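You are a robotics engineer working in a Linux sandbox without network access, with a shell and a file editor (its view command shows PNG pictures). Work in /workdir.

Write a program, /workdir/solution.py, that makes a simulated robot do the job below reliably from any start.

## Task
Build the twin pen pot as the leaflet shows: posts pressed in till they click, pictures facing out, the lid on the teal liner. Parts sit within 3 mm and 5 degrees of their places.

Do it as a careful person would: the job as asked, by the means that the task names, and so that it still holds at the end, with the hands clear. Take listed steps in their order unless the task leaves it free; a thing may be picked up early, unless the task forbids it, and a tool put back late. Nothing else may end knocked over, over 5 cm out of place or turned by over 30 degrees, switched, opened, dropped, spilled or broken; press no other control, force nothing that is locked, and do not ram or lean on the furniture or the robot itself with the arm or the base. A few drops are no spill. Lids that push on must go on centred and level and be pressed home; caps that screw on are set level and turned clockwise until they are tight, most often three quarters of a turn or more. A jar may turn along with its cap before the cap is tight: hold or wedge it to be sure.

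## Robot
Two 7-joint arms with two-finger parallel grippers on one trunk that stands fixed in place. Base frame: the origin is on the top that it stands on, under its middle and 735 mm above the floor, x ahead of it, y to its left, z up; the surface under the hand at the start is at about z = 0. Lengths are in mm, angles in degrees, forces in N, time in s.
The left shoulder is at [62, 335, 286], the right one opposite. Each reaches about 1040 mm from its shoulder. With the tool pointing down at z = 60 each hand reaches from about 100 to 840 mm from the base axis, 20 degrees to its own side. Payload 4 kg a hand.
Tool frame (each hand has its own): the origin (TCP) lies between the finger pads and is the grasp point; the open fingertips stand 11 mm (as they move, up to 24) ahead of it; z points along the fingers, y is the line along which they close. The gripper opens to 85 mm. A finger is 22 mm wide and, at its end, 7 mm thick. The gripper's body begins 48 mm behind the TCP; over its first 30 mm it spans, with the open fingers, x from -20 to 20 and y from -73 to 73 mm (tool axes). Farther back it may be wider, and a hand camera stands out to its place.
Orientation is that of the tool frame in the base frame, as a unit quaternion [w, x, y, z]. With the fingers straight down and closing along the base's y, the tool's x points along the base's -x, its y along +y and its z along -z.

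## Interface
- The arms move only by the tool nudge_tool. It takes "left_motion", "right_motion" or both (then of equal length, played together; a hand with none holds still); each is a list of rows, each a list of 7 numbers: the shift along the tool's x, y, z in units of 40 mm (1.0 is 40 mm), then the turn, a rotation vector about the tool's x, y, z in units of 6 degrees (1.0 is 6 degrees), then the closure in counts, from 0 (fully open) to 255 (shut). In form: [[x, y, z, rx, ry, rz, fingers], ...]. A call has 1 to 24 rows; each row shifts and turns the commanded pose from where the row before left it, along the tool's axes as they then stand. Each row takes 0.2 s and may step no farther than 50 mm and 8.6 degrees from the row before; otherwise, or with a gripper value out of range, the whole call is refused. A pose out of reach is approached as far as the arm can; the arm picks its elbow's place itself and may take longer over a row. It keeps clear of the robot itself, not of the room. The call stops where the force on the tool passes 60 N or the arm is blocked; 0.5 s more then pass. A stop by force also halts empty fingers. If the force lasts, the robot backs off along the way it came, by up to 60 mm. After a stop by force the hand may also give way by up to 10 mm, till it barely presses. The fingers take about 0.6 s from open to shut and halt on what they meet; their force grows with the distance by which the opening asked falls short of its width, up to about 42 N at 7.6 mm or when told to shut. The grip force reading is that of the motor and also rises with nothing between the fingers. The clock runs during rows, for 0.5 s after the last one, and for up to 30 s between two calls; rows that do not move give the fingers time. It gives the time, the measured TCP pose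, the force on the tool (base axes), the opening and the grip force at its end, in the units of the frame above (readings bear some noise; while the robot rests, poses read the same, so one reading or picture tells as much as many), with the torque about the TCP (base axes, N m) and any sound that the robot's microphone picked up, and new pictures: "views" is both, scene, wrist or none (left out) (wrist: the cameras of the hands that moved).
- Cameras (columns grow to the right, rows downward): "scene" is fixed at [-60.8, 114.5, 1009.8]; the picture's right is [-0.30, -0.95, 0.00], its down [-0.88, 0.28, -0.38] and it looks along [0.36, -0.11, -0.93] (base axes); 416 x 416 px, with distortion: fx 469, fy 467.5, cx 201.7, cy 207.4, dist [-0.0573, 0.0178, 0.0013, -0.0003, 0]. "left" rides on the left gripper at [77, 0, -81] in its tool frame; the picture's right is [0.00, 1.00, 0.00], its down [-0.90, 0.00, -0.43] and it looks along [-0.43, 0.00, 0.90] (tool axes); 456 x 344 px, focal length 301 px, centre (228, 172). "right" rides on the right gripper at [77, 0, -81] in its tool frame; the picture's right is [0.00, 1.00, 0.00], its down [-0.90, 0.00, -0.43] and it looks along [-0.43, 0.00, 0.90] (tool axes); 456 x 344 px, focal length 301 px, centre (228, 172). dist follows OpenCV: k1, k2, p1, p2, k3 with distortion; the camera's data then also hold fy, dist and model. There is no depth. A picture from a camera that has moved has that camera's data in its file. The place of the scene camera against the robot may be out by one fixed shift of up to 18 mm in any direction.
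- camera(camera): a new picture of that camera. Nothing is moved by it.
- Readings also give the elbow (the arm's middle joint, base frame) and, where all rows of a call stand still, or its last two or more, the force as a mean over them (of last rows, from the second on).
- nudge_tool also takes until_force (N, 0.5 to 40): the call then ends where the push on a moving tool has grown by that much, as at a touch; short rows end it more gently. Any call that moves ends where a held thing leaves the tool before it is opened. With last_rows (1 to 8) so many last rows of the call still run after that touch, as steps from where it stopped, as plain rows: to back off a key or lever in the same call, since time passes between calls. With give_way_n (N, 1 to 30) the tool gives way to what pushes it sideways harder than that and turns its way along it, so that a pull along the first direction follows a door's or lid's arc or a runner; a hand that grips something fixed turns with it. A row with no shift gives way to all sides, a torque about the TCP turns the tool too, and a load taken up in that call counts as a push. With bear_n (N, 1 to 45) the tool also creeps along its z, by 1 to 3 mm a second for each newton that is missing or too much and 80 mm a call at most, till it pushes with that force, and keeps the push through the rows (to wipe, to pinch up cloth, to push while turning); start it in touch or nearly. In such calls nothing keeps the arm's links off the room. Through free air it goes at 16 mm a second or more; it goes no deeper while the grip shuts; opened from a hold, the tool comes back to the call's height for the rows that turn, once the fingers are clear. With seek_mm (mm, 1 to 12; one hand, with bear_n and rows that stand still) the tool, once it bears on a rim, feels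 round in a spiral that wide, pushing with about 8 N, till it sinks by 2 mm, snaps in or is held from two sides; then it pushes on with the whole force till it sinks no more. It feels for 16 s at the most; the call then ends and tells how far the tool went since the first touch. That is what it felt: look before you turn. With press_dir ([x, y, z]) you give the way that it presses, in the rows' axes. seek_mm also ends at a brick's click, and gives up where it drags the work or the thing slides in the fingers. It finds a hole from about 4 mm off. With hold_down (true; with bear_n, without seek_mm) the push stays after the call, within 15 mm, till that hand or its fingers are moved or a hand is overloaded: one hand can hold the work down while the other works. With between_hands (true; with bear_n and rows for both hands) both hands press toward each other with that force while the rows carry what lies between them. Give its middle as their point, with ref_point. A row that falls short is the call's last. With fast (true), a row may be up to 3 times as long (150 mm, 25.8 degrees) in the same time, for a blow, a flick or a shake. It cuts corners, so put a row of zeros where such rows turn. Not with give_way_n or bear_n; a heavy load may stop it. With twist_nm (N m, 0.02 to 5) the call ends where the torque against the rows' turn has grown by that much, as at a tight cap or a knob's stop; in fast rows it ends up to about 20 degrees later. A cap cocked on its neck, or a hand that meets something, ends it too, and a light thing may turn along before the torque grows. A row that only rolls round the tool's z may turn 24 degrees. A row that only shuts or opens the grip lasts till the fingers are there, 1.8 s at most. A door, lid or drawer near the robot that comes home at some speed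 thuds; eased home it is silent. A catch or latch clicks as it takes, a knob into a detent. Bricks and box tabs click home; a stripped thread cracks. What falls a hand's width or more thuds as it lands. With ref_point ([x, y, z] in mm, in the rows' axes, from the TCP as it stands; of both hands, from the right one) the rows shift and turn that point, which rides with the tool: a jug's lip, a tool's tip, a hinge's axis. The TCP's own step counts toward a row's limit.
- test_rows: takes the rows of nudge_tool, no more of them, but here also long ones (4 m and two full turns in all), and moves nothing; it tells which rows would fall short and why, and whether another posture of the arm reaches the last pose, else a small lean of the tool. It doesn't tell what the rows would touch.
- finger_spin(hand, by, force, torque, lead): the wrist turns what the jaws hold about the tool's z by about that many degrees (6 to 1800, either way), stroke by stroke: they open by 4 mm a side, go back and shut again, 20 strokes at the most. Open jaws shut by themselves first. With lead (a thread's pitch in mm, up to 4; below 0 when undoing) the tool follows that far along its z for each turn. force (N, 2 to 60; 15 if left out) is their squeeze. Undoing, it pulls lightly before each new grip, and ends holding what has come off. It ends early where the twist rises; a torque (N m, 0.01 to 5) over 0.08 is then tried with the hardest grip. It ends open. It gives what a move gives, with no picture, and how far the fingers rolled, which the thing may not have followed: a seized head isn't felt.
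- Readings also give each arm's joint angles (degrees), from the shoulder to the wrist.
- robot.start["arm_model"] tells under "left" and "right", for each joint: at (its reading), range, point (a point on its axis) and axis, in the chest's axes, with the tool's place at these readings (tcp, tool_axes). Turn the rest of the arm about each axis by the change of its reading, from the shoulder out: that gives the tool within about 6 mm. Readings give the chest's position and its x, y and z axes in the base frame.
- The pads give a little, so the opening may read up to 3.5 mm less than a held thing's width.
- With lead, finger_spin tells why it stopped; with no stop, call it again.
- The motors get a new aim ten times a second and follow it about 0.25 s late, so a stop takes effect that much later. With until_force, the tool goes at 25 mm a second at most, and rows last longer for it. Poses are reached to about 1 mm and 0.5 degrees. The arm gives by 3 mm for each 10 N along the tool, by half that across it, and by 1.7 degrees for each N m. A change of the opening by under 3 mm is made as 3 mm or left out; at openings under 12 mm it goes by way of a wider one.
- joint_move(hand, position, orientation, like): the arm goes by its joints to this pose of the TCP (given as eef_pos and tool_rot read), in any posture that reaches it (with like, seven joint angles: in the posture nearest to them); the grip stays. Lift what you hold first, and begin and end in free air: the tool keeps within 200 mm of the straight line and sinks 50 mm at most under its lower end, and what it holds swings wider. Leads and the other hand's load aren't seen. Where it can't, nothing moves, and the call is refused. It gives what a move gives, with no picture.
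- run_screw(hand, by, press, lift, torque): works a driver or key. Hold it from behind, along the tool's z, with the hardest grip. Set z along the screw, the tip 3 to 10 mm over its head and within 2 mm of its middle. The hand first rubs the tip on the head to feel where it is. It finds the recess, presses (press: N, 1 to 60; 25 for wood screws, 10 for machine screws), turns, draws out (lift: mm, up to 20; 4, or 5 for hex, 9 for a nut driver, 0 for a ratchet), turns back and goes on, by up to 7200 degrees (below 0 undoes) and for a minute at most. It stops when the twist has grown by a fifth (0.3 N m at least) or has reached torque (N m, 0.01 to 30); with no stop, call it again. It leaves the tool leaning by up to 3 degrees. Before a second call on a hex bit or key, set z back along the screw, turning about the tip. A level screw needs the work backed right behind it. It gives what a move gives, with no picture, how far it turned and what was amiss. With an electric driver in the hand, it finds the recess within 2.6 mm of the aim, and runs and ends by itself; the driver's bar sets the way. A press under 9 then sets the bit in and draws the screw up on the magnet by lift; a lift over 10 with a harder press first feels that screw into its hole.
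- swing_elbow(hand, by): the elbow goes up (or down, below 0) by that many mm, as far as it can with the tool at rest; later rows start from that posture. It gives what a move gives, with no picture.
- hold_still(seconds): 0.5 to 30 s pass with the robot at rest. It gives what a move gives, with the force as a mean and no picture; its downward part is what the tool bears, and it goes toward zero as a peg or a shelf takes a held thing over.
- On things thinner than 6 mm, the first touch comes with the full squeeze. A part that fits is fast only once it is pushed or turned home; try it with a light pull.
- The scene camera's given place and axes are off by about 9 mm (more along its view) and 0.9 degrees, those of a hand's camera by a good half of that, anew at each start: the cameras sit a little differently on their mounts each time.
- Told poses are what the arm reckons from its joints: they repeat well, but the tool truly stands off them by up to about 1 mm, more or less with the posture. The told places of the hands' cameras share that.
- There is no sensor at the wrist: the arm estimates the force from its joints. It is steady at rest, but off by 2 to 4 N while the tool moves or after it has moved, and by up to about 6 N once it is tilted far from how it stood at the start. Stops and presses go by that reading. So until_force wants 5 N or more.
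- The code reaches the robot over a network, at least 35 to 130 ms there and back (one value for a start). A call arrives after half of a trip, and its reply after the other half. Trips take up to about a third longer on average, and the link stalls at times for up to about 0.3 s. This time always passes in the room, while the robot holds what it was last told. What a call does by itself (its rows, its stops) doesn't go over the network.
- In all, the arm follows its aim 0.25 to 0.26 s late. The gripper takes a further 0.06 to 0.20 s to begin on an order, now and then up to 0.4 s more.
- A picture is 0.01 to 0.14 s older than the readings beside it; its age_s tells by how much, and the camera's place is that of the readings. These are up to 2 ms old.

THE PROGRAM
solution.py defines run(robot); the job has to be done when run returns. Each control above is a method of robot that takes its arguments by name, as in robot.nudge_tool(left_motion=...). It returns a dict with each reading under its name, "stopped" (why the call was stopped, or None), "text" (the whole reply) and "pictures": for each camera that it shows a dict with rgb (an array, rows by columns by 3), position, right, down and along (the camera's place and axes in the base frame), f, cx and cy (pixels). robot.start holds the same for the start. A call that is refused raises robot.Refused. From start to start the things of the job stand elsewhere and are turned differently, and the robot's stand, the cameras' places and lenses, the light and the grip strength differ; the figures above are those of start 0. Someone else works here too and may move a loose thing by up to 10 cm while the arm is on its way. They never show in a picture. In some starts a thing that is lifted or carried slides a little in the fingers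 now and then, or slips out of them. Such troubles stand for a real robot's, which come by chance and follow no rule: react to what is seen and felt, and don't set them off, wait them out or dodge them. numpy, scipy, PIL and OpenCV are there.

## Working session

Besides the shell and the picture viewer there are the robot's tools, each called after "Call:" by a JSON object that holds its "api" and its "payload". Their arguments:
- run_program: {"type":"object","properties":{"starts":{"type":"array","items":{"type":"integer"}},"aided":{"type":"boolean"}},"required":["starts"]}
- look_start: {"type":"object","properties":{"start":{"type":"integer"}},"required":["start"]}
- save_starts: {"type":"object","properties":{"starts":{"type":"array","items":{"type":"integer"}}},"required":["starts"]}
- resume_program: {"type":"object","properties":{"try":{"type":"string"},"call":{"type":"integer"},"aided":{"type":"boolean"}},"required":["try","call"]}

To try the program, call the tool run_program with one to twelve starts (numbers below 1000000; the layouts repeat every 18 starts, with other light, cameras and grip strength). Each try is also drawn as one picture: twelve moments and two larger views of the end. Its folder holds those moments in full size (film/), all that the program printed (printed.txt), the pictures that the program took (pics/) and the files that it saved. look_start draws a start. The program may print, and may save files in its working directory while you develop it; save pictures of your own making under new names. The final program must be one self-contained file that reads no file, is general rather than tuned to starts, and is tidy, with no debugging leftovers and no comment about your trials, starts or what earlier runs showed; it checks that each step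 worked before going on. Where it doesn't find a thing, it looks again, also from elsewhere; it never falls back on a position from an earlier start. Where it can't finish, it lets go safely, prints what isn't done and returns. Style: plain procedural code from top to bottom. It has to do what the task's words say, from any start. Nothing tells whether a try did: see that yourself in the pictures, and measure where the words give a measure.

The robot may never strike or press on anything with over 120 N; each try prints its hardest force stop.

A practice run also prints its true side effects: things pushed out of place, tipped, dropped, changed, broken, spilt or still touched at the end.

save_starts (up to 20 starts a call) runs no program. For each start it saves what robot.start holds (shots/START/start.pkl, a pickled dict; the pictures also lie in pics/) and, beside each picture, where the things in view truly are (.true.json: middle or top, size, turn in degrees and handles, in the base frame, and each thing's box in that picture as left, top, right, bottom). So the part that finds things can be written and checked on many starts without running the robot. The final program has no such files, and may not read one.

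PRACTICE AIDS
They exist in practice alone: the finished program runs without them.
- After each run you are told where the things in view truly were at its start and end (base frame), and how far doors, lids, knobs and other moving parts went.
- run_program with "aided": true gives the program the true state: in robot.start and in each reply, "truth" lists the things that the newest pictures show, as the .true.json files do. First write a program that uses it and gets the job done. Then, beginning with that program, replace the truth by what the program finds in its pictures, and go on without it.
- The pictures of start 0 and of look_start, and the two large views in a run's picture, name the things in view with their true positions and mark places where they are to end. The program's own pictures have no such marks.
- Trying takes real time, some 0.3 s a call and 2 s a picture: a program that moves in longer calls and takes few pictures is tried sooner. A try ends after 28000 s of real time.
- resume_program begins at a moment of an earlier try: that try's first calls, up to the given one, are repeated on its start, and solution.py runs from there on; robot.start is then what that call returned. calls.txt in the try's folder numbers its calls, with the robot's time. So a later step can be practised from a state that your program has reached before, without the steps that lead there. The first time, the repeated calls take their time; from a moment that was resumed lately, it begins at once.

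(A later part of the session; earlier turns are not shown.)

```bash
cd /workdir && wc -l src/*.py && cat src/a_parts.py src/b_motion.py
```

```text
  188 src/a_parts.py
  146 src/b_motion.py
  198 src/c_vision.py
   21 src/d_hand.py
  196 src/e_world.py
  133 src/f_stray.py
  472 src/g_job.py
 1354 total
"""Builds the twin pen pot: posts, pink panels, picture panels, top frame, liners, lid.

Each part is found by matching its known shape to the pictures of the hand cameras, which are
first calibrated on the plinth. Lengths are in mm, angles in degrees, poses are 4 x 4 matrices.
"""
import functools
import itertools

import cv2
import numpy as np
from numpy.linalg import inv, norm
from scipy.optimize import least_squares
from scipy.spatial import cKDTree
from scipy.spatial.transform import Rotation


# ---------------------------------------------------------------- poses

def pose_of(shift=(0, 0, 0), turn=(0, 0, 0)):
    pose = np.eye(4)
    pose[:3, :3] = cv2.Rodrigues(np.radians(np.array(turn, float)))[0]
    pose[:3, 3] = shift
    return pose


def at(x=0, y=0, z=0, yaw=0):
    return pose_of((x, y, z), (0, 0, yaw))


def pitched(angle):
    return pose_of(turn=(0, angle, 0))


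def turn_of(pose):
    return Rotation.from_matrix(pose[:3, :3]).as_rotvec(degrees=True)


def apply(pose, points):
    return np.asarray(points) @ pose[:3, :3].T + pose[:3, 3]


def tilt_of(pose):
    return np.degrees(np.arccos(np.clip(pose[2, 2], -1, 1)))


def apart(a, b):
    """The distance and the angle between two poses."""
    return norm(a[:3, 3] - b[:3, 3]), norm(turn_of(inv(a) @ b))


# ---------------------------------------------------------------- the kit

def box(x, y, low, high, size_x, size_y):
    return [(x - size_x / 2, y - size_y / 2, low), (x + size_x / 2, y + size_y / 2, high)]


def loop(corners):
    return list(zip(corners, corners[1:] + corners[:1]))


def rim(x, y, z, size_x, size_y):
    return loop([(x + a * size_x / 2, y + b * size_y / 2, z) for a, b in CORNERS])


def wires(solid):
    """The twelve edges of a box."""
    corners = itertools.product(*np.transpose(solid))
    return [(a, b) for a, b in itertools.combinations(corners, 2) if np.count_nonzero(np.subtract(a, b)) == 1]


def bounds_of(solids):
    return np.array([solids[:, 0].min(0), solids[:, 1].max(0)])


def levels_of(part, pose):
    """The least and the greatest z of a part at a pose."""
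    spans = part["solids"] * pose[2, :3]
    return pose[2, 3] + spans.min(1).sum(1).min(), pose[2, 3] + spans.max(1).sum(1).max()


def shape_of(edges, solids):
    """Points along the edges of a part, with the boxes that it is made of."""
    points, ways, weights = [], [], []
    for a, b in np.array(edges, float):
        length = norm(b - a)
        count = max(3, int(length / 2.5))
        margin = min(0.3, 1.5 / length)
        points += [a + t * (b - a) for t in np.linspace(margin, 1 - margin, count)]
        ways += [(b - a) / length] * count
        weights += [(3 / count) ** 0.5] * count
    points, weights, solids = np.array(points), np.array(weights), np.array(solids, float)
    return dict(points=points, ways=np.array(ways), weights=weights, solids=solids, bounds=bounds_of(solids),
                middle=points[weights == weights.min()].mean(0))


def blocks(solids, marks=()):
    """A shape of plain boxes, with further edges on them."""
    return shape_of([edge for solid in solids for edge in wires(solid)] + list(marks), solids)


def post_shape():
    side = [((8, -8, 70), (8, -3.5, 70)), ((8, 3.5, 70), (8, 8, 70)), ((4, -3.5, 70), (4, 3.5, 70)),
            ((8, 8, 0), (8, 8, 70)), ((5, -5, -12), (5, 5, -12)), ((5, 5, -12), (5, 5, 0))]
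    for s in (-1, 1):
        side += [((4, 3.5 * s, 70), (8, 3.5 * s, 70)), ((8, 2.4 * s, 0), (8, 2.4 * s, 66)),
                 ((8, 2.4 * s, 0), (8, 8 * s, 0))]
    edges = [apply(at(yaw=yaw), edge) for yaw in (0, 90, 180, 270) for edge in side]
    solids = [box(0, 0, -12, 0, 10, 10), box(0, 0, 0, 70, 8, 8), box(0, 0, 70, 73, 6, 6),
              box(0, 0, 73, 75.5, 4.5, 4.5)]
    for a, b in CORNERS:
        solids += [box(5.2 * a, 5.2 * b, 0, 66, 5.6, 5.6), box(5.75 * a, 5.75 * b, 65, 70, 4.5, 4.5)]
    return shape_of(edges, solids)


CORNERS = [(-1, -1), (1, -1), (1, 1), (-1, 1)]
HOLES = [(x, y) for y in (-64, 0, 64) for x in (32, -32)]
PLINTH = blocks([box(0, 0, -26, 0, 96, 160)], [e for x, y in HOLES for e in rim(x, y, 0, 10.4, 10.4)])
PANEL = blocks([box(0, 0, 0, 69, 55, 4)])
FRAME = shape_of(wires(box(0, 0, 0, 6, 82, 146)) + [e for x, y in HOLES for e in rim(x, y, 6, 7.5, 7.5)]
                 + [e for y in (-32, 32) for z in (0, 6) for e in rim(0, y, z, 48, 48)],
                 [box(x, 0, 0, 6, 17, 146) for x in (-32.5, 32.5)]
                 + [box(0, y, 0, 6, 82, 17 if y else 16) for y in (-64.5, 0, 64.5)])
LINER = shape_of(wires(box(0, 0, 0, 88, 46, 46)) + rim(0, 0, 88, 42, 42),
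                 [box(x, 0, 0, 88, 2, 46) for x in (-22, 22)] + [box(0, y, 0, 88, 46, 2) for y in (-22, 22)]
                 + [box(0, 0, 0, 2, 46, 46)])
LID = shape_of(wires(box(0, 0, 0, 3, 46, 46)),
               [box(0, 0, -7, 0, 41, 41), box(0, 0, 0, 3, 46, 46), box(0, 0, 3, 17.5, 14, 14)])
FLOOR = shape_of([((0, 0, 0), (1, 0, 0))], [box(0, 0, -200, 0, 2000, 2000)])

# A part's origin lies in the face that it rests on in the pot (the plinth's in its top), and the
# fingers close along its y. rest: its origin over the mat as laid out; repeat: the turn after which
# it looks the same; width: between the fingers; depth: how far they reach past its top; travel: from
# where it meets its seat to where it is home; push: the force that it is pressed home with.
KIT = {
    "plinth": dict(PLINTH, colour="brown", rest=26, repeat=180),
    "post": dict(post_shape(), colour="wood", rest=13, repeat=90, width=16, depth=36.5, travel=12, push=26),
    "pink panel": dict(PANEL, colour="pink", rest=0, repeat=180, width=4, depth=33, travel=70, push=8),
    "picture panel": dict(PANEL, colour="white", rest=0, repeat=180, width=4, depth=33, travel=70, push=8),
    "top frame": dict(FRAME, colour="white", rest=12, repeat=180, width=16, depth=16, travel=5.5, push=18),
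    "teal liner": dict(LINER, colour="teal", rest=0, repeat=90, width=46, depth=10.5, travel=76, push=18),
    "red liner": dict(LINER, colour="red", rest=0, repeat=90, width=46, depth=10.5, travel=76, push=18),
    "lid": dict(LID, colour="white", rest=7, repeat=90, width=14, depth=13, travel=7, push=24),
}

# Ranges of log(red / green), of log(blue / green) and of the brightness over the picture's median.
COLOURS = {
    "brown": [(0.03, 0.6), (-0.5, 0.08), (0.2, 1.9)],
    "wood": [(0.08, 0.55), (-0.85, -0.14), (0.5, 9)],
    "pink": [(0.3, 0.8), (-0.17, 0.3), (0.5, 9)],
    "white": [(-0.13, 0.14), (-0.18, 0.14), (1.05, 9)],
    "teal": [(-2.5, -0.35), (-0.2, 0.2), (0.1, 9)],
    "red": [(0.68, 3), (-0.25, 0.5), (0.1, 9)],
}

# The leaflet's steps: which part goes where on the plinth. A panel's picture is on its +y face.
STEPS = ([("post", at(x, y)) for x, y in HOLES]
         + [("pink panel", at(0, y)) for y in (64, 0, -64)]
         + [("picture panel", at(x, y, 0, -90 * np.sign(x))) for x in (-32, 32) for y in (32, -32)]
         + [("top frame", at(z=70)), ("teal liner", at(0, -32, 0, 90)), ("red liner", at(0, 32, 0, 90)),
            ("lid", at(0, -32, 88))])


# ---------------------------------------------------------------- the hands

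SIDE = {"left": 1, "right": -1}
DOWN = pitched(180)
PAD = 10        # the middle of the pads' hold, ahead of the TCP
WRIST = 310     # the wrist joint, behind the TCP


def finger_reach(opening):
    """How far the fingertips stand ahead of the TCP."""
    return np.sqrt(57 ** 2 - (opening / 2 - 5) ** 2) - 33


def finger_solids(opening):
    tip, inner = finger_reach(opening), opening / 2
    layers = [(0, 7.5, 11, 0), (6, 16, 8, -7), (8, 24, 14, -34), (12, 50, 20, -52)]
    return np.array([box(0, s * (inner + (a + b) / 2), -48, tip + end, 2 * half, b - a)
                     for s in (-1, 1) for a, b, half, end in layers])


@functools.cache
def hand_shape(opening):
    """The fingers, the gripper's body and the camera."""
    return blocks(list(finger_solids(opening)) + [box(0, 0, -78, -48, 40, 130), box(0, 0, -160, -78, 80, 84),
                                                  box(75, 0, -115, -62, 46, 50)])


def tool_pose(reply, hand):
    w, x, y, z = reply[hand + "_tool_rot"]
    return pose_of(reply[hand + "_eef_pos"], Rotation.from_quat([x, y, z, w]).as_rotvec(degrees=True))


def tool_now(job, hand):
    return tool_pose(job["reply"], hand)


def opening_now(job, hand):
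    return job["reply"][hand + "_gripper_width"]


def wrist_of(job, hand, tool):
    """Where the wrist is from the shoulder, and that direction's bearing."""
    wrist = apply(tool, (0, 0, -WRIST)) - job["shoulder"][hand]
    return wrist, np.degrees(np.arctan2(wrist[1], wrist[0]))


def stance_of(job, hand, tool):
    """A tool pose as place, lean and yaw, with the yaw counted within the wrist's one turn."""
    axis = np.cross(tool[:3, 2], (0, 0, 1))
    lean = axis / (norm(axis) + 1e-12) * np.degrees(np.arctan2(norm(axis), -tool[2, 2]))
    upright = pose_of(turn=-lean) @ tool
    yaw = np.degrees(np.arctan2(-upright[1, 0], -upright[0, 0]))
    bearing = wrist_of(job, hand, tool)[1]
    return np.r_[tool[:3, 3], lean, bearing + (yaw - bearing) % 360]


def ease_of(job, hand, tool):
    """How far the arm is from its limits at a tool pose: below 0 out of reach, 1 at ease."""
    wrist, bearing = wrist_of(job, hand, tool)
    span = norm(wrist)
    upper, fore = job["arm"]
    rise = np.arcsin(wrist[2] / span) + np.arccos(min((upper ** 2 + span ** 2 - fore ** 2) / (2 * upper * span), 1))
    forearm = (wrist - apply(at(yaw=bearing), (upper * np.cos(rise), 0, upper * np.sin(rise)))) @ tool[:3, :3]
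    bend, roll = np.degrees(np.arctan2([norm(forearm[:2]), forearm[1]], [forearm[2], forearm[0]]))
    twist = max(abs(roll), abs(stance_of(job, hand, tool)[6] - bearing - 180))
    return min((span - 255) / 40, (705 - span) / 60, (165 - twist) / 30, (113 - bend) / 15, (bend - 8) / 12, 1)


# ---------------------------------------------------------------- moving

def line(job, hand, start, end, step):
    """The poses of the rows from one tool pose to another, with a soft start and end."""
    a, b = stance_of(job, hand, start), stance_of(job, hand, end)
    count = int(np.ceil(max(norm((b - a)[:3]) / step, (norm((b - a)[3:6]) + abs(b - a)[6]) / 8.2, 1)))
    stances = [a + (b - a) * t for t in np.r_[(np.arange(count) + 0.5) / count, 1]]
    return [pose_of(s[:3], s[3:6]) @ at(yaw=s[6]) @ DOWN for s in stances]


def drive(job, hand, path, views="none", **options):
    """Takes the tool through the poses, one a row. Tells whether it arrived."""
    steps = [inv(a) @ b for a, b in zip([job["aim"][hand]] + path, path)]
    rows = [np.r_[s[:3, 3] / 40, turn_of(s) / 6, job["closure"][hand]].tolist() for s in steps]
    stopped = None
    while rows and not stopped:
        batch, rows = rows[:24], rows[24:]
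        reply = job["robot"].nudge_tool(**{hand + "_motion": batch}, views="none" if rows else views, **options)
        job["reply"], stopped = reply, reply["stopped"]
        job["heard"] += [text for text in reply["text"].splitlines() if text.startswith("heard")]
    distance, angle = apart(path[-1], tool_now(job, hand))
    job["aim"][hand] = tool_now(job, hand) if stopped or distance > 6 or angle > 2 else path[-1]
    return not stopped and distance <= 6 and angle <= 2


def move(job, hand, goals, step=42, rest=0, **options):
    corners = [job["aim"][hand]] + goals
    path = [pose for a, b in zip(corners, goals) if max(apart(a, b)) > 0.01 for pose in line(job, hand, a, b, step)]
    return drive(job, hand, path + goals[-1:] * (rest if path else 1), **options)


def shake(goal):
    """A fading wobble about a pose, which frees the joints from sticking short of it."""
    return [at(*size * np.array([1, 0.8, 0.5])) @ goal for size in (1.2, -1, 0.8, -0.6, 0.4, -0.2, 0, 0)]


def closure_for(opening):
    return round(np.interp(opening, [0, 8.4, 25.2, 85], [255, 230, 180, 0]))


def grip(job, hand, opening):
    job["closure"][hand] = closure_for(opening)
    drive(job, hand, [job["aim"][hand]])


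def raised(tool, level):
    return at(z=max(level - tool[2, 3], 0)) @ tool


def over_top(job, hand, goal):
    """The corners of a way to a pose on which the hand and its load clear everything."""
    load = job["loads"].get(hand)
    level = job["skyline"] + 22 + (max(np.ptp(load["part"]["bounds"][:, 2]) + 12, 50) if load else 25)
    return [raised(job["aim"][hand], level), raised(goal, level), goal]


def park_pose(hand):
    return at(360, 540 * SIDE[hand], 290, 90 * SIDE[hand]) @ DOWN


def unwind(job, hand):
    """Parks an arm at its own side, with its elbow straight up."""
    side, tool = SIDE[hand], park_pose(hand)
    bearing = wrist_of(job, hand, tool)[1]
    twist = stance_of(job, hand, tool)[6] - bearing - 180
    job["reply"] = job["robot"].joint_move(
        hand=hand, position=tool[:3, 3].tolist(), like=[-side * bearing, 12, 0, 95, 0, 73, -side * twist],
        orientation=np.roll(Rotation.from_matrix(tool[:3, :3]).as_quat(), 1).tolist())
    job["aim"][hand] = tool_now(job, hand)


def park(job, hand):
    """Takes a hand out of the way to its own side, turning it no more than it has to."""
    goal = job["aim"][hand].copy()
    goal[:3, 3] = park_pose(hand)[:3, 3]
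    if apart(goal, job["aim"][hand])[0] > 20:
        bearing = wrist_of(job, hand, park_pose(hand))[1]
        yaw = np.clip(stance_of(job, hand, job["aim"][hand])[6], bearing + 40, bearing + 320)
        move(job, hand, over_top(job, hand, at(*goal[:3, 3], yaw) @ DOWN))


def other_hand(hand):
    return "left" if hand == "right" else "right"


def look(job, hand, goals, settle=False):
    """Moves through the poses and takes a picture at rest at the last."""
    if settle:
        arrived = drive(job, hand, line(job, hand, job["aim"][hand], goals[-1], 5) + shake(goals[-1]), "wrist")
    else:
        arrived = move(job, hand, goals, rest=2, views="wrist")
    if not arrived:
        drive(job, hand, [job["aim"][hand]], "wrist")
    distance, angle = apart(job["aim"][hand], tool_now(job, hand))
    if settle or distance > 1.3 or angle > 0.35:
        job["aim"][hand] = tool_now(job, hand)
    return view_of(job["reply"], hand)


def aimed_at(job, hand, target, distance, yaw, lean):
    """The tool pose from which the hand's camera sees a point in the clear part of its picture."""
    tool = at(yaw=yaw) @ pitched(lean) @ DOWN
    return at(*(target - apply(tool @ job["eye"][hand], (0, -0.1 * distance, distance)))) @ tool
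```

```bash
cd /workdir && cat src/c_vision.py src/d_hand.py
```

```text
# ---------------------------------------------------------------- seeing

def view_of(reply, hand):
    picture = reply["pictures"][hand]
    told = at(*picture["position"])
    told[:3, :3] = np.array([picture["right"], picture["down"], picture["along"]]).T
    return dict(hand=hand, told=told, tool=tool_pose(reply, hand), image=picture["rgb"].astype(np.float32),
                f=picture["f"], centre=np.array([picture["cx"], picture["cy"]]),
                fingers=finger_solids(reply[hand + "_gripper_width"]))


def camera_of(job, view):
    return view["told"] @ job["mount"][view["hand"]]


def project(view, camera, points):
    local = (points - camera[:3, 3]) @ camera[:3, :3]
    return local[..., :2] / np.maximum(local[..., 2:], 1) * view["f"] + view["centre"]


def sample(image, pixels, how=cv2.INTER_LINEAR):
    return cv2.remap(image, pixels.astype(np.float32), None, how, borderMode=cv2.BORDER_REPLICATE)


def in_picture(view, pixels):
    return ((pixels > 3) & (pixels < np.array(view["image"].shape[1::-1]) - 4)).all(-1)


def hidden(eye, points, pose, solids):
    """Which points lie behind one of the boxes, seen from the eye."""
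    back = inv(pose)
    eye = apply(back, eye)
    rays = (apply(back, points) - eye)[:, None] + 1e-9
    a, b = (solids[:, 0] + 0.02 - eye) / rays, (solids[:, 1] - 0.02 - eye) / rays
    enter, leave = np.minimum(a, b).max(-1), np.maximum(a, b).min(-1)
    return ((enter < leave) & (enter < 1) & (leave > 0)).any(1)


def visible(job, view, part, pose, others):
    """The indices of a part's edge points that a view shows."""
    camera = camera_of(job, view)
    points = apply(pose, part["points"])
    keep = np.flatnonzero(in_picture(view, project(view, camera, points)))
    screens = [(pose, part["solids"]), (view["tool"], view["fingers"])]
    for where, solids in screens + [(p, other["solids"]) for other, p in others]:
        keep = keep[~hidden(camera[:3, 3], points[keep], where, solids)]
    return keep


def colour_mask(view, colour, gain=1):
    image = cv2.GaussianBlur(view["image"], (0, 0), 0.8) + 4
    light = image.mean(2)
    red, green, blue = np.log(image).transpose(2, 0, 1)
    measures = red - green, blue - green, gain * light / np.median(light)
    return np.all([(m > low) & (m < high) for m, (low, high) in zip(measures, COLOURS[colour])], 0).astype(np.float32)


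def edge_field(image):
    """Cosine and sine of twice the direction across the edge at each pixel, fading where there is none."""
    smooth = cv2.GaussianBlur(np.log(image + 25), (0, 0), 0.7)
    du, dv = cv2.Sobel(smooth, cv2.CV_32F, 1, 0) / 8, cv2.Sobel(smooth, cv2.CV_32F, 0, 1) / 8
    uu, vv, uv = (du * du).sum(2), (dv * dv).sum(2), (du * dv).sum(2)
    return np.dstack([uu - vv, 2 * uv]) / (uu + vv + 0.06 ** 2)[..., None]


def free_of_fingers(job, view):
    camera = camera_of(job, view)
    mask = np.ones(view["image"].shape[:2], np.float32)
    for solid in view["fingers"]:
        corners = project(view, camera, apply(view["tool"], list(itertools.product(*solid.T))))
        cv2.fillConvexPoly(mask, cv2.convexHull(corners.astype(np.int32)), 0)
    return cv2.erode(mask, np.ones((5, 5)))


def plan_view(job, views, colour, grid):
    """Edges and colour of several views, laid over each other on a level grid."""
    total, weight = 0, 1e-3
    for view in views:
        camera = camera_of(job, view)
        pixels = project(view, camera, grid)
        trust = (sample(free_of_fingers(job, view), pixels) * in_picture(view, pixels)
                 * (300 / norm(grid - camera[:3, 3], axis=2)) ** 3)
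        layers = np.dstack([edge_field(sample(view["image"], pixels)), sample(colour_mask(view, colour), pixels)])
        total, weight = total + layers * trust[..., None], weight + trust
    return (total / weight[..., None]).astype(np.float32)


def search(job, views, part, lying, area, count=1):
    """The best places in an area for a part that lies so over the base's origin, as (score, pose)."""
    points, ways = apply(lying, part["points"]), part["ways"] @ lying[:3, :3].T
    level = points[:, 2].max()
    top = points[:, 2] > level - 0.1
    spots = (points[top, 0] + 1j * points[top, 1])
    across = -(ways[top, 0] + 1j * ways[top, 1]) ** 2 * part["weights"][top] / part["weights"][top].sum()
    faces = np.array([x + 1j * y for low, high in np.sort(apply(lying, part["solids"]), axis=1)
                      if abs(high[2] - level) < 0.1
                      for x in np.arange(low[0] + 1, high[0], 2) for y in np.arange(low[1] + 1, high[1], 2)])
    cell = 2.0 if abs(spots).max() > 60 else 1.0
    radius = int(abs(spots).max() / cell) + 2
    margin = radius * cell
    xs, ys = (np.arange(low - margin, high + margin, cell) for low, high in np.transpose(area))
    layers = plan_view(job, views, part["colour"], np.dstack(np.meshgrid(xs, ys, [level])))
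    best, best_yaw = np.zeros((2, len(ys), len(xs)))
    repeat = part["repeat"] if abs(lying[2, 2]) > 0.99 else 360
    for yaw in np.linspace(0, repeat, int(repeat * radius / 90), endpoint=False):
        spin = np.exp(1j * np.radians(yaw))
        marks = [(spots, (across * spin ** 2).real), (spots, (across * spin ** 2).imag), (faces, 1 / len(faces))]
        answers = []
        for layer, (where, value) in enumerate(marks):
            cells = np.round(where * spin / cell) + radius * (1 + 1j)
            stencil = np.zeros((2 * radius + 1, 2 * radius + 1), np.float32)
            np.add.at(stencil, (cells.imag.astype(int), cells.real.astype(int)), value)
            answers.append(cv2.filter2D(layers[..., layer], -1, stencil, borderType=cv2.BORDER_CONSTANT))
        score = (answers[0] + answers[1]) * np.minimum(answers[2] / 0.7, 1)
        best_yaw[score > best] = yaw
        best = np.maximum(best, score)
    best[:radius] = best[-radius:] = best[:, :radius] = best[:, -radius:] = 0
    found = []
    for _ in range(count):
        row, column = np.unravel_index(best.argmax(), best.shape)
        found.append((best[row, column], at(xs[column], ys[row], 0, best_yaw[row, column]) @ lying))
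        cv2.circle(best, (int(column), int(row)), int(max(radius * 1.3, 22)), 0, -1)
    return found


def match_edges(job, view, part, pose, others, reach):
    """Looks across each visible edge of a part for the picture's edge, within reach (pixels)."""
    camera = camera_of(job, view)
    keep = visible(job, view, part, pose, others)
    points = part["points"][keep]
    pixels = project(view, camera, apply(pose, points))
    along = project(view, camera, apply(pose, points + 0.1 * part["ways"][keep])) - pixels
    along /= norm(along, axis=1, keepdims=True) + 1e-12
    across = along[:, ::-1] * [1, -1]
    match = dict(view=view, points=points, pixels=pixels, across=across, weights=part["weights"][keep],
                 found=np.zeros(len(keep), bool))
    if not len(keep):
        return match
    a, b = cKDTree(pixels).query_pairs(4, output_type="ndarray").T
    gap = abs(((pixels[a] - pixels[b]) * across[a]).sum(1))
    merged = (abs((along[a] * along[b]).sum(1)) > 0.95) & (gap > 0.05) & (gap < 2)
    match["weights"][np.r_[a[merged], b[merged]]] *= 0.05
    steps = np.arange(-reach - 1, reach + 1.1, 0.5)
    line = pixels[:, None] + steps[:, None] * across[:, None]
    profile = sum(sample(view["image"], line + s * along[:, None], cv2.INTER_CUBIC) for s in (-1, 0, 1)) / 3
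    slope = norm(profile[:, 2:] - profile[:, :-2], axis=2)
    before, here, after = slope[:, :-2], slope[:, 1:-1], slope[:, 2:]
    peaks = here * ((here >= before) & (here > after) & (here > 6)) * np.exp(-(steps[2:-2] / reach) ** 2)
    pick = np.arange(len(keep)), peaks.argmax(1)
    bend = np.minimum(before[pick] - 2 * here[pick] + after[pick], -1e-3)
    match["found"] = peaks[pick] > 0
    offset = (steps[2:-2][pick[1]] + 0.25 * (before[pick] - after[pick]) / bend) * match["found"]
    match["pixels"] = pixels + offset[:, None] * across
    return match


def misfit(match, camera, pose):
    """How far, in pixels, each edge point lies from the edge that was found for it."""
    pixels = project(match["view"], camera, apply(pose, match["points"]))
    return ((pixels - match["pixels"]) * match["across"]).sum(1)


def penalty(match, camera, pose):
    """Least-squares terms for the misfit, in which stray matches count for little."""
    error = misfit(match, camera, pose) / 0.4
    return np.sign(error) * np.sqrt(np.log1p(error ** 2) * match["weights"]) * match["found"]


def agreement(job, matches, pose):
    """The share of a part's visible edges that the pictures confirm."""
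    good = sum(m["weights"][m["found"] & (abs(misfit(m, camera_of(job, m["view"]), pose)) < 0.9)].sum()
               for m in matches)
    return good / (sum(m["weights"].sum() for m in matches) + 1)


def confirmed(job, view, part, pose, others):
    return agreement(job, [match_edges(job, view, part, pose, others, 1.5)], pose)


def refine(job, views, part, guess, slack, others=(), reaches=(4, 2.5, 1.5), pivot=None):
    """Fits a part's edges to the views. slack: the likely shifts and turns at the pivot. Gives pose, agreement."""
    pivot = guess if pivot is None else pivot
    arm = inv(pivot) @ guess
    change = np.zeros(6)

    def moved(x):
        return pivot @ pose_of(x[:3], x[3:]) @ arm

    def terms(x):
        pose = moved(x)
        return np.concatenate([x / slack] + [penalty(m, camera_of(job, m["view"]), pose) for m in matches])

    for reach in reaches:
        matches = [match_edges(job, view, part, moved(change), others, reach) for view in views]
        change = least_squares(terms, change, max_nfev=25, xtol=1e-4).x
    return moved(change), agreement(job, matches, moved(change))


def cross_edges(part, grasp):
    """The part with only the edges that lie across the fingers: they show how far it has slid."""
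    keep = abs(part["ways"] @ grasp[2, :3]) < 0.7
    return dict(part, **{key: part[key][keep] for key in ("points", "ways", "weights")})


def grasp_seen(job, views, load, others=()):
    """The pose of the held part in the tool's frame. The first view is that of the hand which holds it."""
    part, grasp, tool = load["part"], load["grasp"], views[0]["tool"]
    slack = [0.4 + 2 * load["doubt"], 0.3, 0.7, 0.3, 0.1 + load["doubt"], 1]
    overlap = finger_reach(load["width"]) - levels_of(part, grasp)[0]
    fits = []
    for slide in range(2 * round((overlap - load["depth"]) / 2) - 4, int(overlap) + 1, 2):
        pose = refine(job, views, part, tool @ at(z=slide) @ grasp, slack, others, (3, 2, 1.5), tool @ at(z=PAD))[0]
        merit = sum(confirmed(job, view, edges, pose, others)
                    for view in views for edges in (part, cross_edges(part, grasp)))
        fits.append((merit + 0.1 * (slide == 0), inv(tool) @ pose))
    return max(fits, key=lambda fit: fit[0])[1]
```

```bash
cd /workdir && cat src/e_world.py src/f_stray.py
```

```text
# ---------------------------------------------------------------- finding the things

WORK_AREA = np.array([(130, -440), (530, 440)])
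STANDING = [3, 3, 0.4, 0.1, 0.1, 3]


def around(pose, reach):
    return pose[:2, 3] + [[-reach], [reach]]


def wide_views(job, hand, shift=0):
    """Pictures of a hand's half of the table."""
    side, middle = SIDE[hand], WORK_AREA[:, 0].mean() + shift
    park(job, other_hand(hand))
    goals = [aimed_at(job, hand, (middle + x, side * y, 0), 410, side * yaw, 14)
             for x, y, yaw in ((20, 260, 115), (-10, 150, 60), (0, -40, 80))]
    return [look(job, hand, over_top(job, hand, goal)) for goal in goals]


def fit_mount(job, hand, matches):
    """The camera's mount and the plinth's pose that explain the plinth's edges in all views."""
    def unpack(x):
        return pose_of(x[:3], x[3:6]), job["plinth"] @ at(*x[6:])

    def errors(x):
        mount, plinth = unpack(x)
        return np.concatenate([x[:6] / [8, 8, 8, 1, 1, 1]] + [misfit(m, m["view"]["told"] @ mount, plinth)[m["found"]]
                                                              for m in matches])

    start = np.r_[job["mount"][hand][:3, 3], turn_of(job["mount"][hand]), np.zeros(4)]
    job["mount"][hand], job["plinth"] = unpack(least_squares(errors, start, loss="soft_l1", f_scale=0.3).x)


def calibrate(job, hand):
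    """Finds how a hand's camera sits on its mount, from views of the plinth. Tells whether they agree."""
    plinth, views, matches = KIT["plinth"], [], []
    for yaw, distance, lean in ((45, 215, -10), (100, 300, 20), (170, 215, -12), (235, 230, 18)):
        goal = aimed_at(job, hand, job["plinth"][:3, 3], distance, SIDE[hand] * yaw, lean)
        view = look(job, hand, over_top(job, hand, raised(goal, job["skyline"] + 47)))
        guesses = [search(job, [view], plinth, at(z=job["plinth"][2, 3] + rise), around(job["plinth"], 40))[0]
                   for rise in (-16, -8, 0, 8, 16)]
        pose, share = refine(job, [view], plinth, max(guesses, key=lambda g: g[0])[1], [5, 5, 10, 1, 1, 3])
        if share < 0.45:
            return False
        views.append(view)
        matches.append(match_edges(job, view, plinth, pose, (), 1.5))
    fit_mount(job, hand, matches)
    matches = [match_edges(job, view, plinth, job["plinth"], (), 1.5) for view in views]
    fit_mount(job, hand, matches)
    return min(agreement(job, [match], job["plinth"]) for match in matches) > 0.6


def spot_plinth(job, views):
    """Finds the plinth roughly, in single views of a camera that needn't be calibrated yet."""
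    fits = [refine(job, [view], KIT["plinth"], guess, [5, 5, 15, 1, 1, 3]) for view in views for level in (24, 44)
            for score, guess in search(job, [view], KIT["plinth"], at(z=level), WORK_AREA, 2) if score > 0.2]
    pose, share = max(fits, key=lambda fit: fit[1], default=(at(), 0))
    job["plinth"] = at(*pose[:3, 3], (turn_of(pose)[2] + 90) % 180 - 90)
    return share > 0.72


def get_bearings(job):
    """Finds the plinth and calibrates both cameras on it. Gives the wide views taken on the way."""
    all_views = []
    for hand in ("right", "left"):
        for shift in (0, 40, -40, 0):
            views = wide_views(job, hand, shift)
            if spot_plinth(job, views) and calibrate(job, hand):
                break
        else:
            raise RuntimeError("the plinth can't be found")
        all_views += views
    job["mat"] = job["plinth"][2, 3] - KIT["plinth"]["rest"]
    return all_views


def take_stock(job, views, kinds):
    """Notes where the parts of these kinds stand that are still to be used."""
    for kind in kinds:
        part = KIT[kind]
        wanted = [k for k, _ in STEPS[len(job["built"]):]].count(kind)
        found = search(job, views, part, at(z=job["mat"] + part["rest"]), WORK_AREA, wanted + 2)
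        job["loose"][kind] = [pose for score, pose in found if score > 0.35 and not on_plinth(job, pose)][:wanted]


def rack_of(poses, low, high, margin, slot):
    """The board that some parts of a kind stand in, as shape and pose."""
    spots = apply(inv(poses[0]), [pose[:3, 3] for pose in poses])[:, :2]
    board = box(*(spots.min(0) + spots.max(0)) / 2, low, high, *(np.ptp(spots, axis=0) + margin))
    return blocks([board], [edge for spot in spots for edge in rim(*spot, high, *slot)]), poses[0]


def note_stands(job):
    """Notes the racks and rails under the parts as they are laid out."""
    racks = [("post", -13, 0, (36, 36), (11, 11)), ("pink panel", 0, 12, (76, 36), (56, 5)),
             ("picture panel", 0, 12, (76, 36), (56, 5))]
    rails = blocks([box(0, y, -12, 0, 36, 8) for y in (-64, 64)])
    job["stands"] = ([rack_of(job["loose"][kind], *sizes) for kind, *sizes in racks if job["loose"][kind]]
                     + [(rails, pose) for pose in job["loose"]["top frame"]] + [(FLOOR, at(z=job["mat"]))])


def on_plinth(job, pose):
    return (abs(apply(inv(job["plinth"]), pose[:3, 3])[:2]) < PLINTH["bounds"][1, :2]).all()


def pot_shape(job, kinds):
    """The pot as built so far, with the edges of its parts of these kinds."""
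    parts = [("plinth", at())] + job["built"]
    shown = [(KIT[kind], place) for kind, place in parts if kind in kinds]
    solids = np.vstack([np.sort(apply(place, KIT[kind]["solids"]), axis=1) for kind, place in parts])
    return dict(points=np.vstack([apply(place, part["points"]) for part, place in shown]),
                ways=np.vstack([part["ways"] @ place[:3, :3].T for part, place in shown]),
                weights=np.concatenate([part["weights"] for part, _ in shown]),
                solids=solids, bounds=bounds_of(solids))


def loose_things(job, but=None):
    return [(KIT[kind], pose) for kind, poses in job["loose"].items() for pose in poses if pose is not but]


def built_things(job):
    return [(KIT[kind], job["plinth"] @ place) for kind, place in [("plinth", at())] + job["built"]]


def note_skyline(job):
    job["skyline"] = max(levels_of(*thing)[1] for thing in loose_things(job) + built_things(job))


def all_things(job, but=None):
    return loose_things(job, but) + [(pot_shape(job, KIT), job["plinth"])] + job["stands"]


def gap_between(a, b):
    """How far two things, each a shape and a pose, are from touching."""
    gaps = [50]
    for (edges, here), (body, there) in ((a, b), (b, a)):
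        points = apply(inv(there) @ here, edges["points"])
        near = points[np.maximum(body["bounds"][0] - points, points - body["bounds"][1]).max(1) < 12][:, None]
        if len(near):
            gaps.append(np.maximum(body["solids"][:, 0] - near, near - body["solids"][:, 1]).max(2).min())
    return min(gaps)


def clearance(tool, opening, things):
    return min(gap_between((hand_shape(opening), tool), thing) for thing in things)


def pot_seen(job, views, guess, held=()):
    pot = pot_shape(job, ("plinth", "post", "top frame"))
    return refine(job, views, pot, guess, [2, 2, 0.7, 0.001, 0.001, 1.5], loose_things(job) + list(held))


def track_pot(job, view, held=()):
    """Updates the plinth's pose from a view. Tells whether the pot is seen about where it was."""
    pose, share = pot_seen(job, [view], job["plinth"], held)
    if share > 0.65:
        job["plinth"] = pose
    return share > 0.65


def views_around(job, hand, spot, distance):
    """Pictures of a spot from all the sides that a hand can look from."""
    park(job, other_hand(hand))
    job["closure"][hand] = 0
    goals = []
    for yaw in range(distance, distance + 360, 72):
        choice = [raised(aimed_at(job, hand, spot, distance, yaw, lean), job["skyline"] + 80) for lean in (-8, 5, 20)]
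        goals += [goal for goal in choice if ease_of(job, hand, goal) > 0.2][:1]
    now = stance_of(job, hand, job["aim"][hand])[6]
    goals.sort(key=lambda goal: stance_of(job, hand, goal)[6], reverse=bool(now > 180 - 40 * SIDE[hand]))
    return [look(job, hand, over_top(job, hand, goal)) for goal in goals or [job["aim"][hand]]]


def find_pot(job, hand):
    """Looks for the pot from all sides, with a hand that is free, when it isn't where it was."""
    was = job["plinth"]
    for distance in (330, 420):
        views = views_around(job, hand, was[:3, 3], distance)
        guesses = [guess if apart(guess, was)[1] < 90 else guess @ at(yaw=180)
                   for _, guess in search(job, views, KIT["plinth"], at(z=was[2, 3]), around(was, 130), 2)]
        pose, share = max((pot_seen(job, views, guess) for guess in guesses + [was]), key=lambda fit: fit[1])
        if share > 0.6:
            job["plinth"] = pose
            return park(job, hand)
    raise RuntimeError("the pot can't be found")


def free_spot(job):
    """The place on the mat that is farthest from all the things around it."""
    taken = np.vstack([apply(pose, part["points"])[:, :2] for part, pose in all_things(job) if part is not FLOOR])
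    spots = np.array(list(itertools.product(*np.linspace(taken.min(0) + 70, taken.max(0) - 70, 40).T)))
    room = cKDTree(taken).query(spots)[0] - norm(spots - WORK_AREA.mean(0), axis=1) / 10
    return at(*spots[room.argmax()], job["mat"])



# ---------------------------------------------------------------- finding a part that lies anyhow

def direction_bins(along):
    return np.round(np.arctan2(along[..., 1], along[..., 0]) * (12 / np.pi)).astype(int) % 12


def cells_of(view, pixels):
    """The rows and columns of the nearest pixels within the picture."""
    cells = np.clip(pixels[..., ::-1] + 0.5, 0, np.array(view["image"].shape[:2]) - 1).astype(int)
    return cells[..., 0], cells[..., 1]


def clues_of(job, view, colour):
    """Where a view has a colour, and for twelve directions how far it is to such an edge that nothing known explains."""
    camera, things = camera_of(job, view), all_things(job)
    mask = cv2.morphologyEx(colour_mask(view, colour, 2), cv2.MORPH_OPEN, np.ones((3, 3))) * free_of_fingers(job, view)
    smooth = cv2.GaussianBlur(np.log(view["image"] + 25), (0, 0), 0.8)
    edges = cv2.Canny(((smooth - 3.2) * 100).astype(np.uint8), 20, 45, L2gradient=True) * cv2.dilate(mask, np.ones((5, 5)))
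    field = edge_field(view["image"])
    angle = np.arctan2(-field[..., 1], -field[..., 0])
    known = np.zeros((12, *edges.shape), np.uint8)
    for part, pose in things:
        keep = visible(job, view, part, pose, things)
        pixels = project(view, camera, apply(pose, part["points"][keep]))
        along = project(view, camera, apply(pose, (part["points"] + part["ways"])[keep])) - pixels
        known[(direction_bins(along), *cells_of(view, pixels))] = 1
    distances = []
    for k in range(12):
        explained = cv2.dilate(known[np.arange(k - 1, k + 2) % 12].max(0), np.ones((5, 5)))
        strange = (edges > 0) & (np.cos(angle - k * np.pi / 6) > 0.8) & (explained == 0)
        distances.append(cv2.distanceTransform((~strange).astype(np.uint8), cv2.DIST_L2, 3))
    return dict(view, camera=camera, mask=mask, distances=np.array(distances))


def likeness(clues, part, places, turns, blur):
    """How well a part, with its middle at each of these places, fits the clues. Mere clutter counts for little."""
    facing = [np.flatnonzero(~hidden(eye, part["points"], at(), part["solids"]))
              for eye in itertools.product((-300, 300), repeat=3)]
    facing = np.array([shown[np.linspace(0, len(shown) - 1, 48).astype(int)] for shown in facing])
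    spots, axes = part["points"] - part["middle"], turns.as_matrix().transpose(0, 2, 1)
    body = 0.87 * spots[::len(spots) // 16] @ axes + places[:, None]
    shares = []
    for clue in clues:
        camera = clue["camera"]
        shown = facing[(turns.inv().apply(camera[:3, 3] - places) > 0) @ [4, 2, 1]]
        points = spots[shown] @ axes + places[:, None]
        pixels = project(clue, camera, points)
        along = project(clue, camera, points + part["ways"][shown] @ axes) - pixels
        near = 1 / (1 + (clue["distances"] / blur) ** 2)
        outline = (near - near.mean(0))[(direction_bins(along), *cells_of(clue, pixels))] * in_picture(clue, pixels)
        colour = clue["mask"][cells_of(clue, project(clue, camera, body))]
        shares.append(outline.mean(1).clip(0) * (1 + colour.mean(1)) / 2)
    return np.mean(np.sqrt(shares), 0)


def stray_guesses(job, clues, part, area):
    """A few rough poses for a part in an area, bred from many random ones, as (likeness, pose)."""
    random, count = np.random.default_rng(0), 40000
    size = norm(part["bounds"][1] - part["middle"])
    places = random.uniform(*np.c_[area, (job["mat"] - 8, job["skyline"] + 45)], (8 * count, 3))
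    odds = 1
    for clue in clues:
        busy = cv2.GaussianBlur(clue["mask"] * (clue["distances"].min(0) < 0.7 * size), (0, 0), 0.2 * size)
        odds = odds * busy[cells_of(clue, project(clue, clue["camera"], places))].clip(0.03, 0.5)
    places = random.choice(places, count, p=odds / odds.sum())
    square = np.c_[random.integers(4, size=(count, 2)) * 90, random.uniform(0, 360, count)]
    turns = Rotation.from_euler("zxz", square + random.normal(0, [[0, 0, 0], [30, 30, 0]] * (count // 2)), degrees=True)
    for blur in (7, 6, 5, 4, 3, 2.5, 2, 1.5, 1.2):
        scores = likeness(clues, part, places, turns, blur)
        order = np.argsort(-scores)
        leaders = order[np.sort(np.unique(np.round(places[order] / (4 + blur)), axis=0, return_index=True)[1])]
        guesses = [(scores[k], pose_of(places[k], turns[k].as_rotvec(degrees=True)) @ at(*-part["middle"]))
                   for k in leaders[:4]]
        brood = np.repeat(leaders[:int(8 * blur ** 2)], 24)
        noise = random.normal(0, 0.7 * blur, (len(brood), 6)) * np.resize(np.linspace(0, 1, 24) ** 0.5, (len(brood), 1))
        places, turns = places[brood] + noise[:, :3], Rotation.from_rotvec(noise[:, 3:] * 1.6 / size) * turns[brood]
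    return guesses


def turned(part, pose, turn):
    """The pose of a part turned about its middle."""
    return pose @ pose_of(part["middle"], turn) @ at(*-part["middle"])


def find_stray(job, views, part, area):
    """The likeliest pose of a part that isn't among the known things, and how sure that is, from 0 to 1."""
    things, fits = all_things(job), []
    for score, rough in stray_guesses(job, [clues_of(job, view, part["colour"]) for view in views], part, area):
        for guess in (rough, turned(part, rough, (0, 180, 0))):
            pose, share = refine(job, views, part, guess, [3, 3, 3, 5, 5, 5], things, pivot=guess @ at(*part["middle"]))
            gap = min([levels_of(part, pose)[0] - job["mat"]] + [gap_between((part, pose), thing) for thing in things])
            fits.append((share + 0.04 * pose[2, 2] + 0.02 * min(gap + 1, 0), pose, (share, score)))
    return max(fits, key=lambda fit: fit[0])[1:]


def blue_sky(job, view, pose):
    """Above 0 if a view shows the picture upright on a panel's +y face, below 0 if it shows otherwise."""
    camera = camera_of(job, view)
    spots = [[(x, 2, z) for x in range(-14, 15, 2)] for z in (54, 15, 66)]
    colours = sample(view["image"], project(view, camera, apply(pose, spots))) + 4
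    sky, field, margin = np.median(np.log(colours[..., 2] / colours[..., 0]), axis=1)
    sight_line = apply(inv(pose), camera[:3, 3])
    return (sky - max(field, margin) - 0.12) * max(sight_line[1] / norm(sight_line) - 0.1, 0)


def picture_forward(job, views, pose):
    """The pose of a picture panel that has its picture upright on its +y face."""
    poses = [turned(PANEL, pose, turn) for turn in ((0, 0, 0), (0, 0, 180), (0, 180, 0), (180, 0, 0))]
    return max(poses, key=lambda pose: sum(blue_sky(job, view, pose) for view in views))


def locate(job, kind, place, spot):
    """Looks for a missing part, first around a spot and then all over, and notes it as the next to take."""
    part, pose = KIT[kind], job["plinth"] @ place
    for spot in [spot] + [(x, y) for y in (0, -260, 260) for x in (380, 230)]:
        target = at(*np.clip(spot[:2], *WORK_AREA), job["mat"])
        hand = "left" if target[1, 3] > 0 else "right"
        for distance, reach, least in ((380, 220, 0.5), (260, 30, 0.7)):
            views = views_around(job, hand, target[:3, 3], distance)
            pose, share = find_stray(job, views, part, np.minimum(around(target, reach), WORK_AREA[1]),
                                     pose if reach < 100 else job["plinth"] @ place)
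            target = pose @ at(*part["middle"])
            if share < least:
                break
        else:
            if tilt_of(pose) < 2:
                pose = at(*target[:3, 3], turn_of(pose)[2]) @ at(*-part["middle"])
            job["loose"][kind].insert(0, picture_forward(job, views, pose) if kind == "picture panel" else pose)
            return note_skyline(job)
    raise RuntimeError(f"the {kind} can't be found")
```

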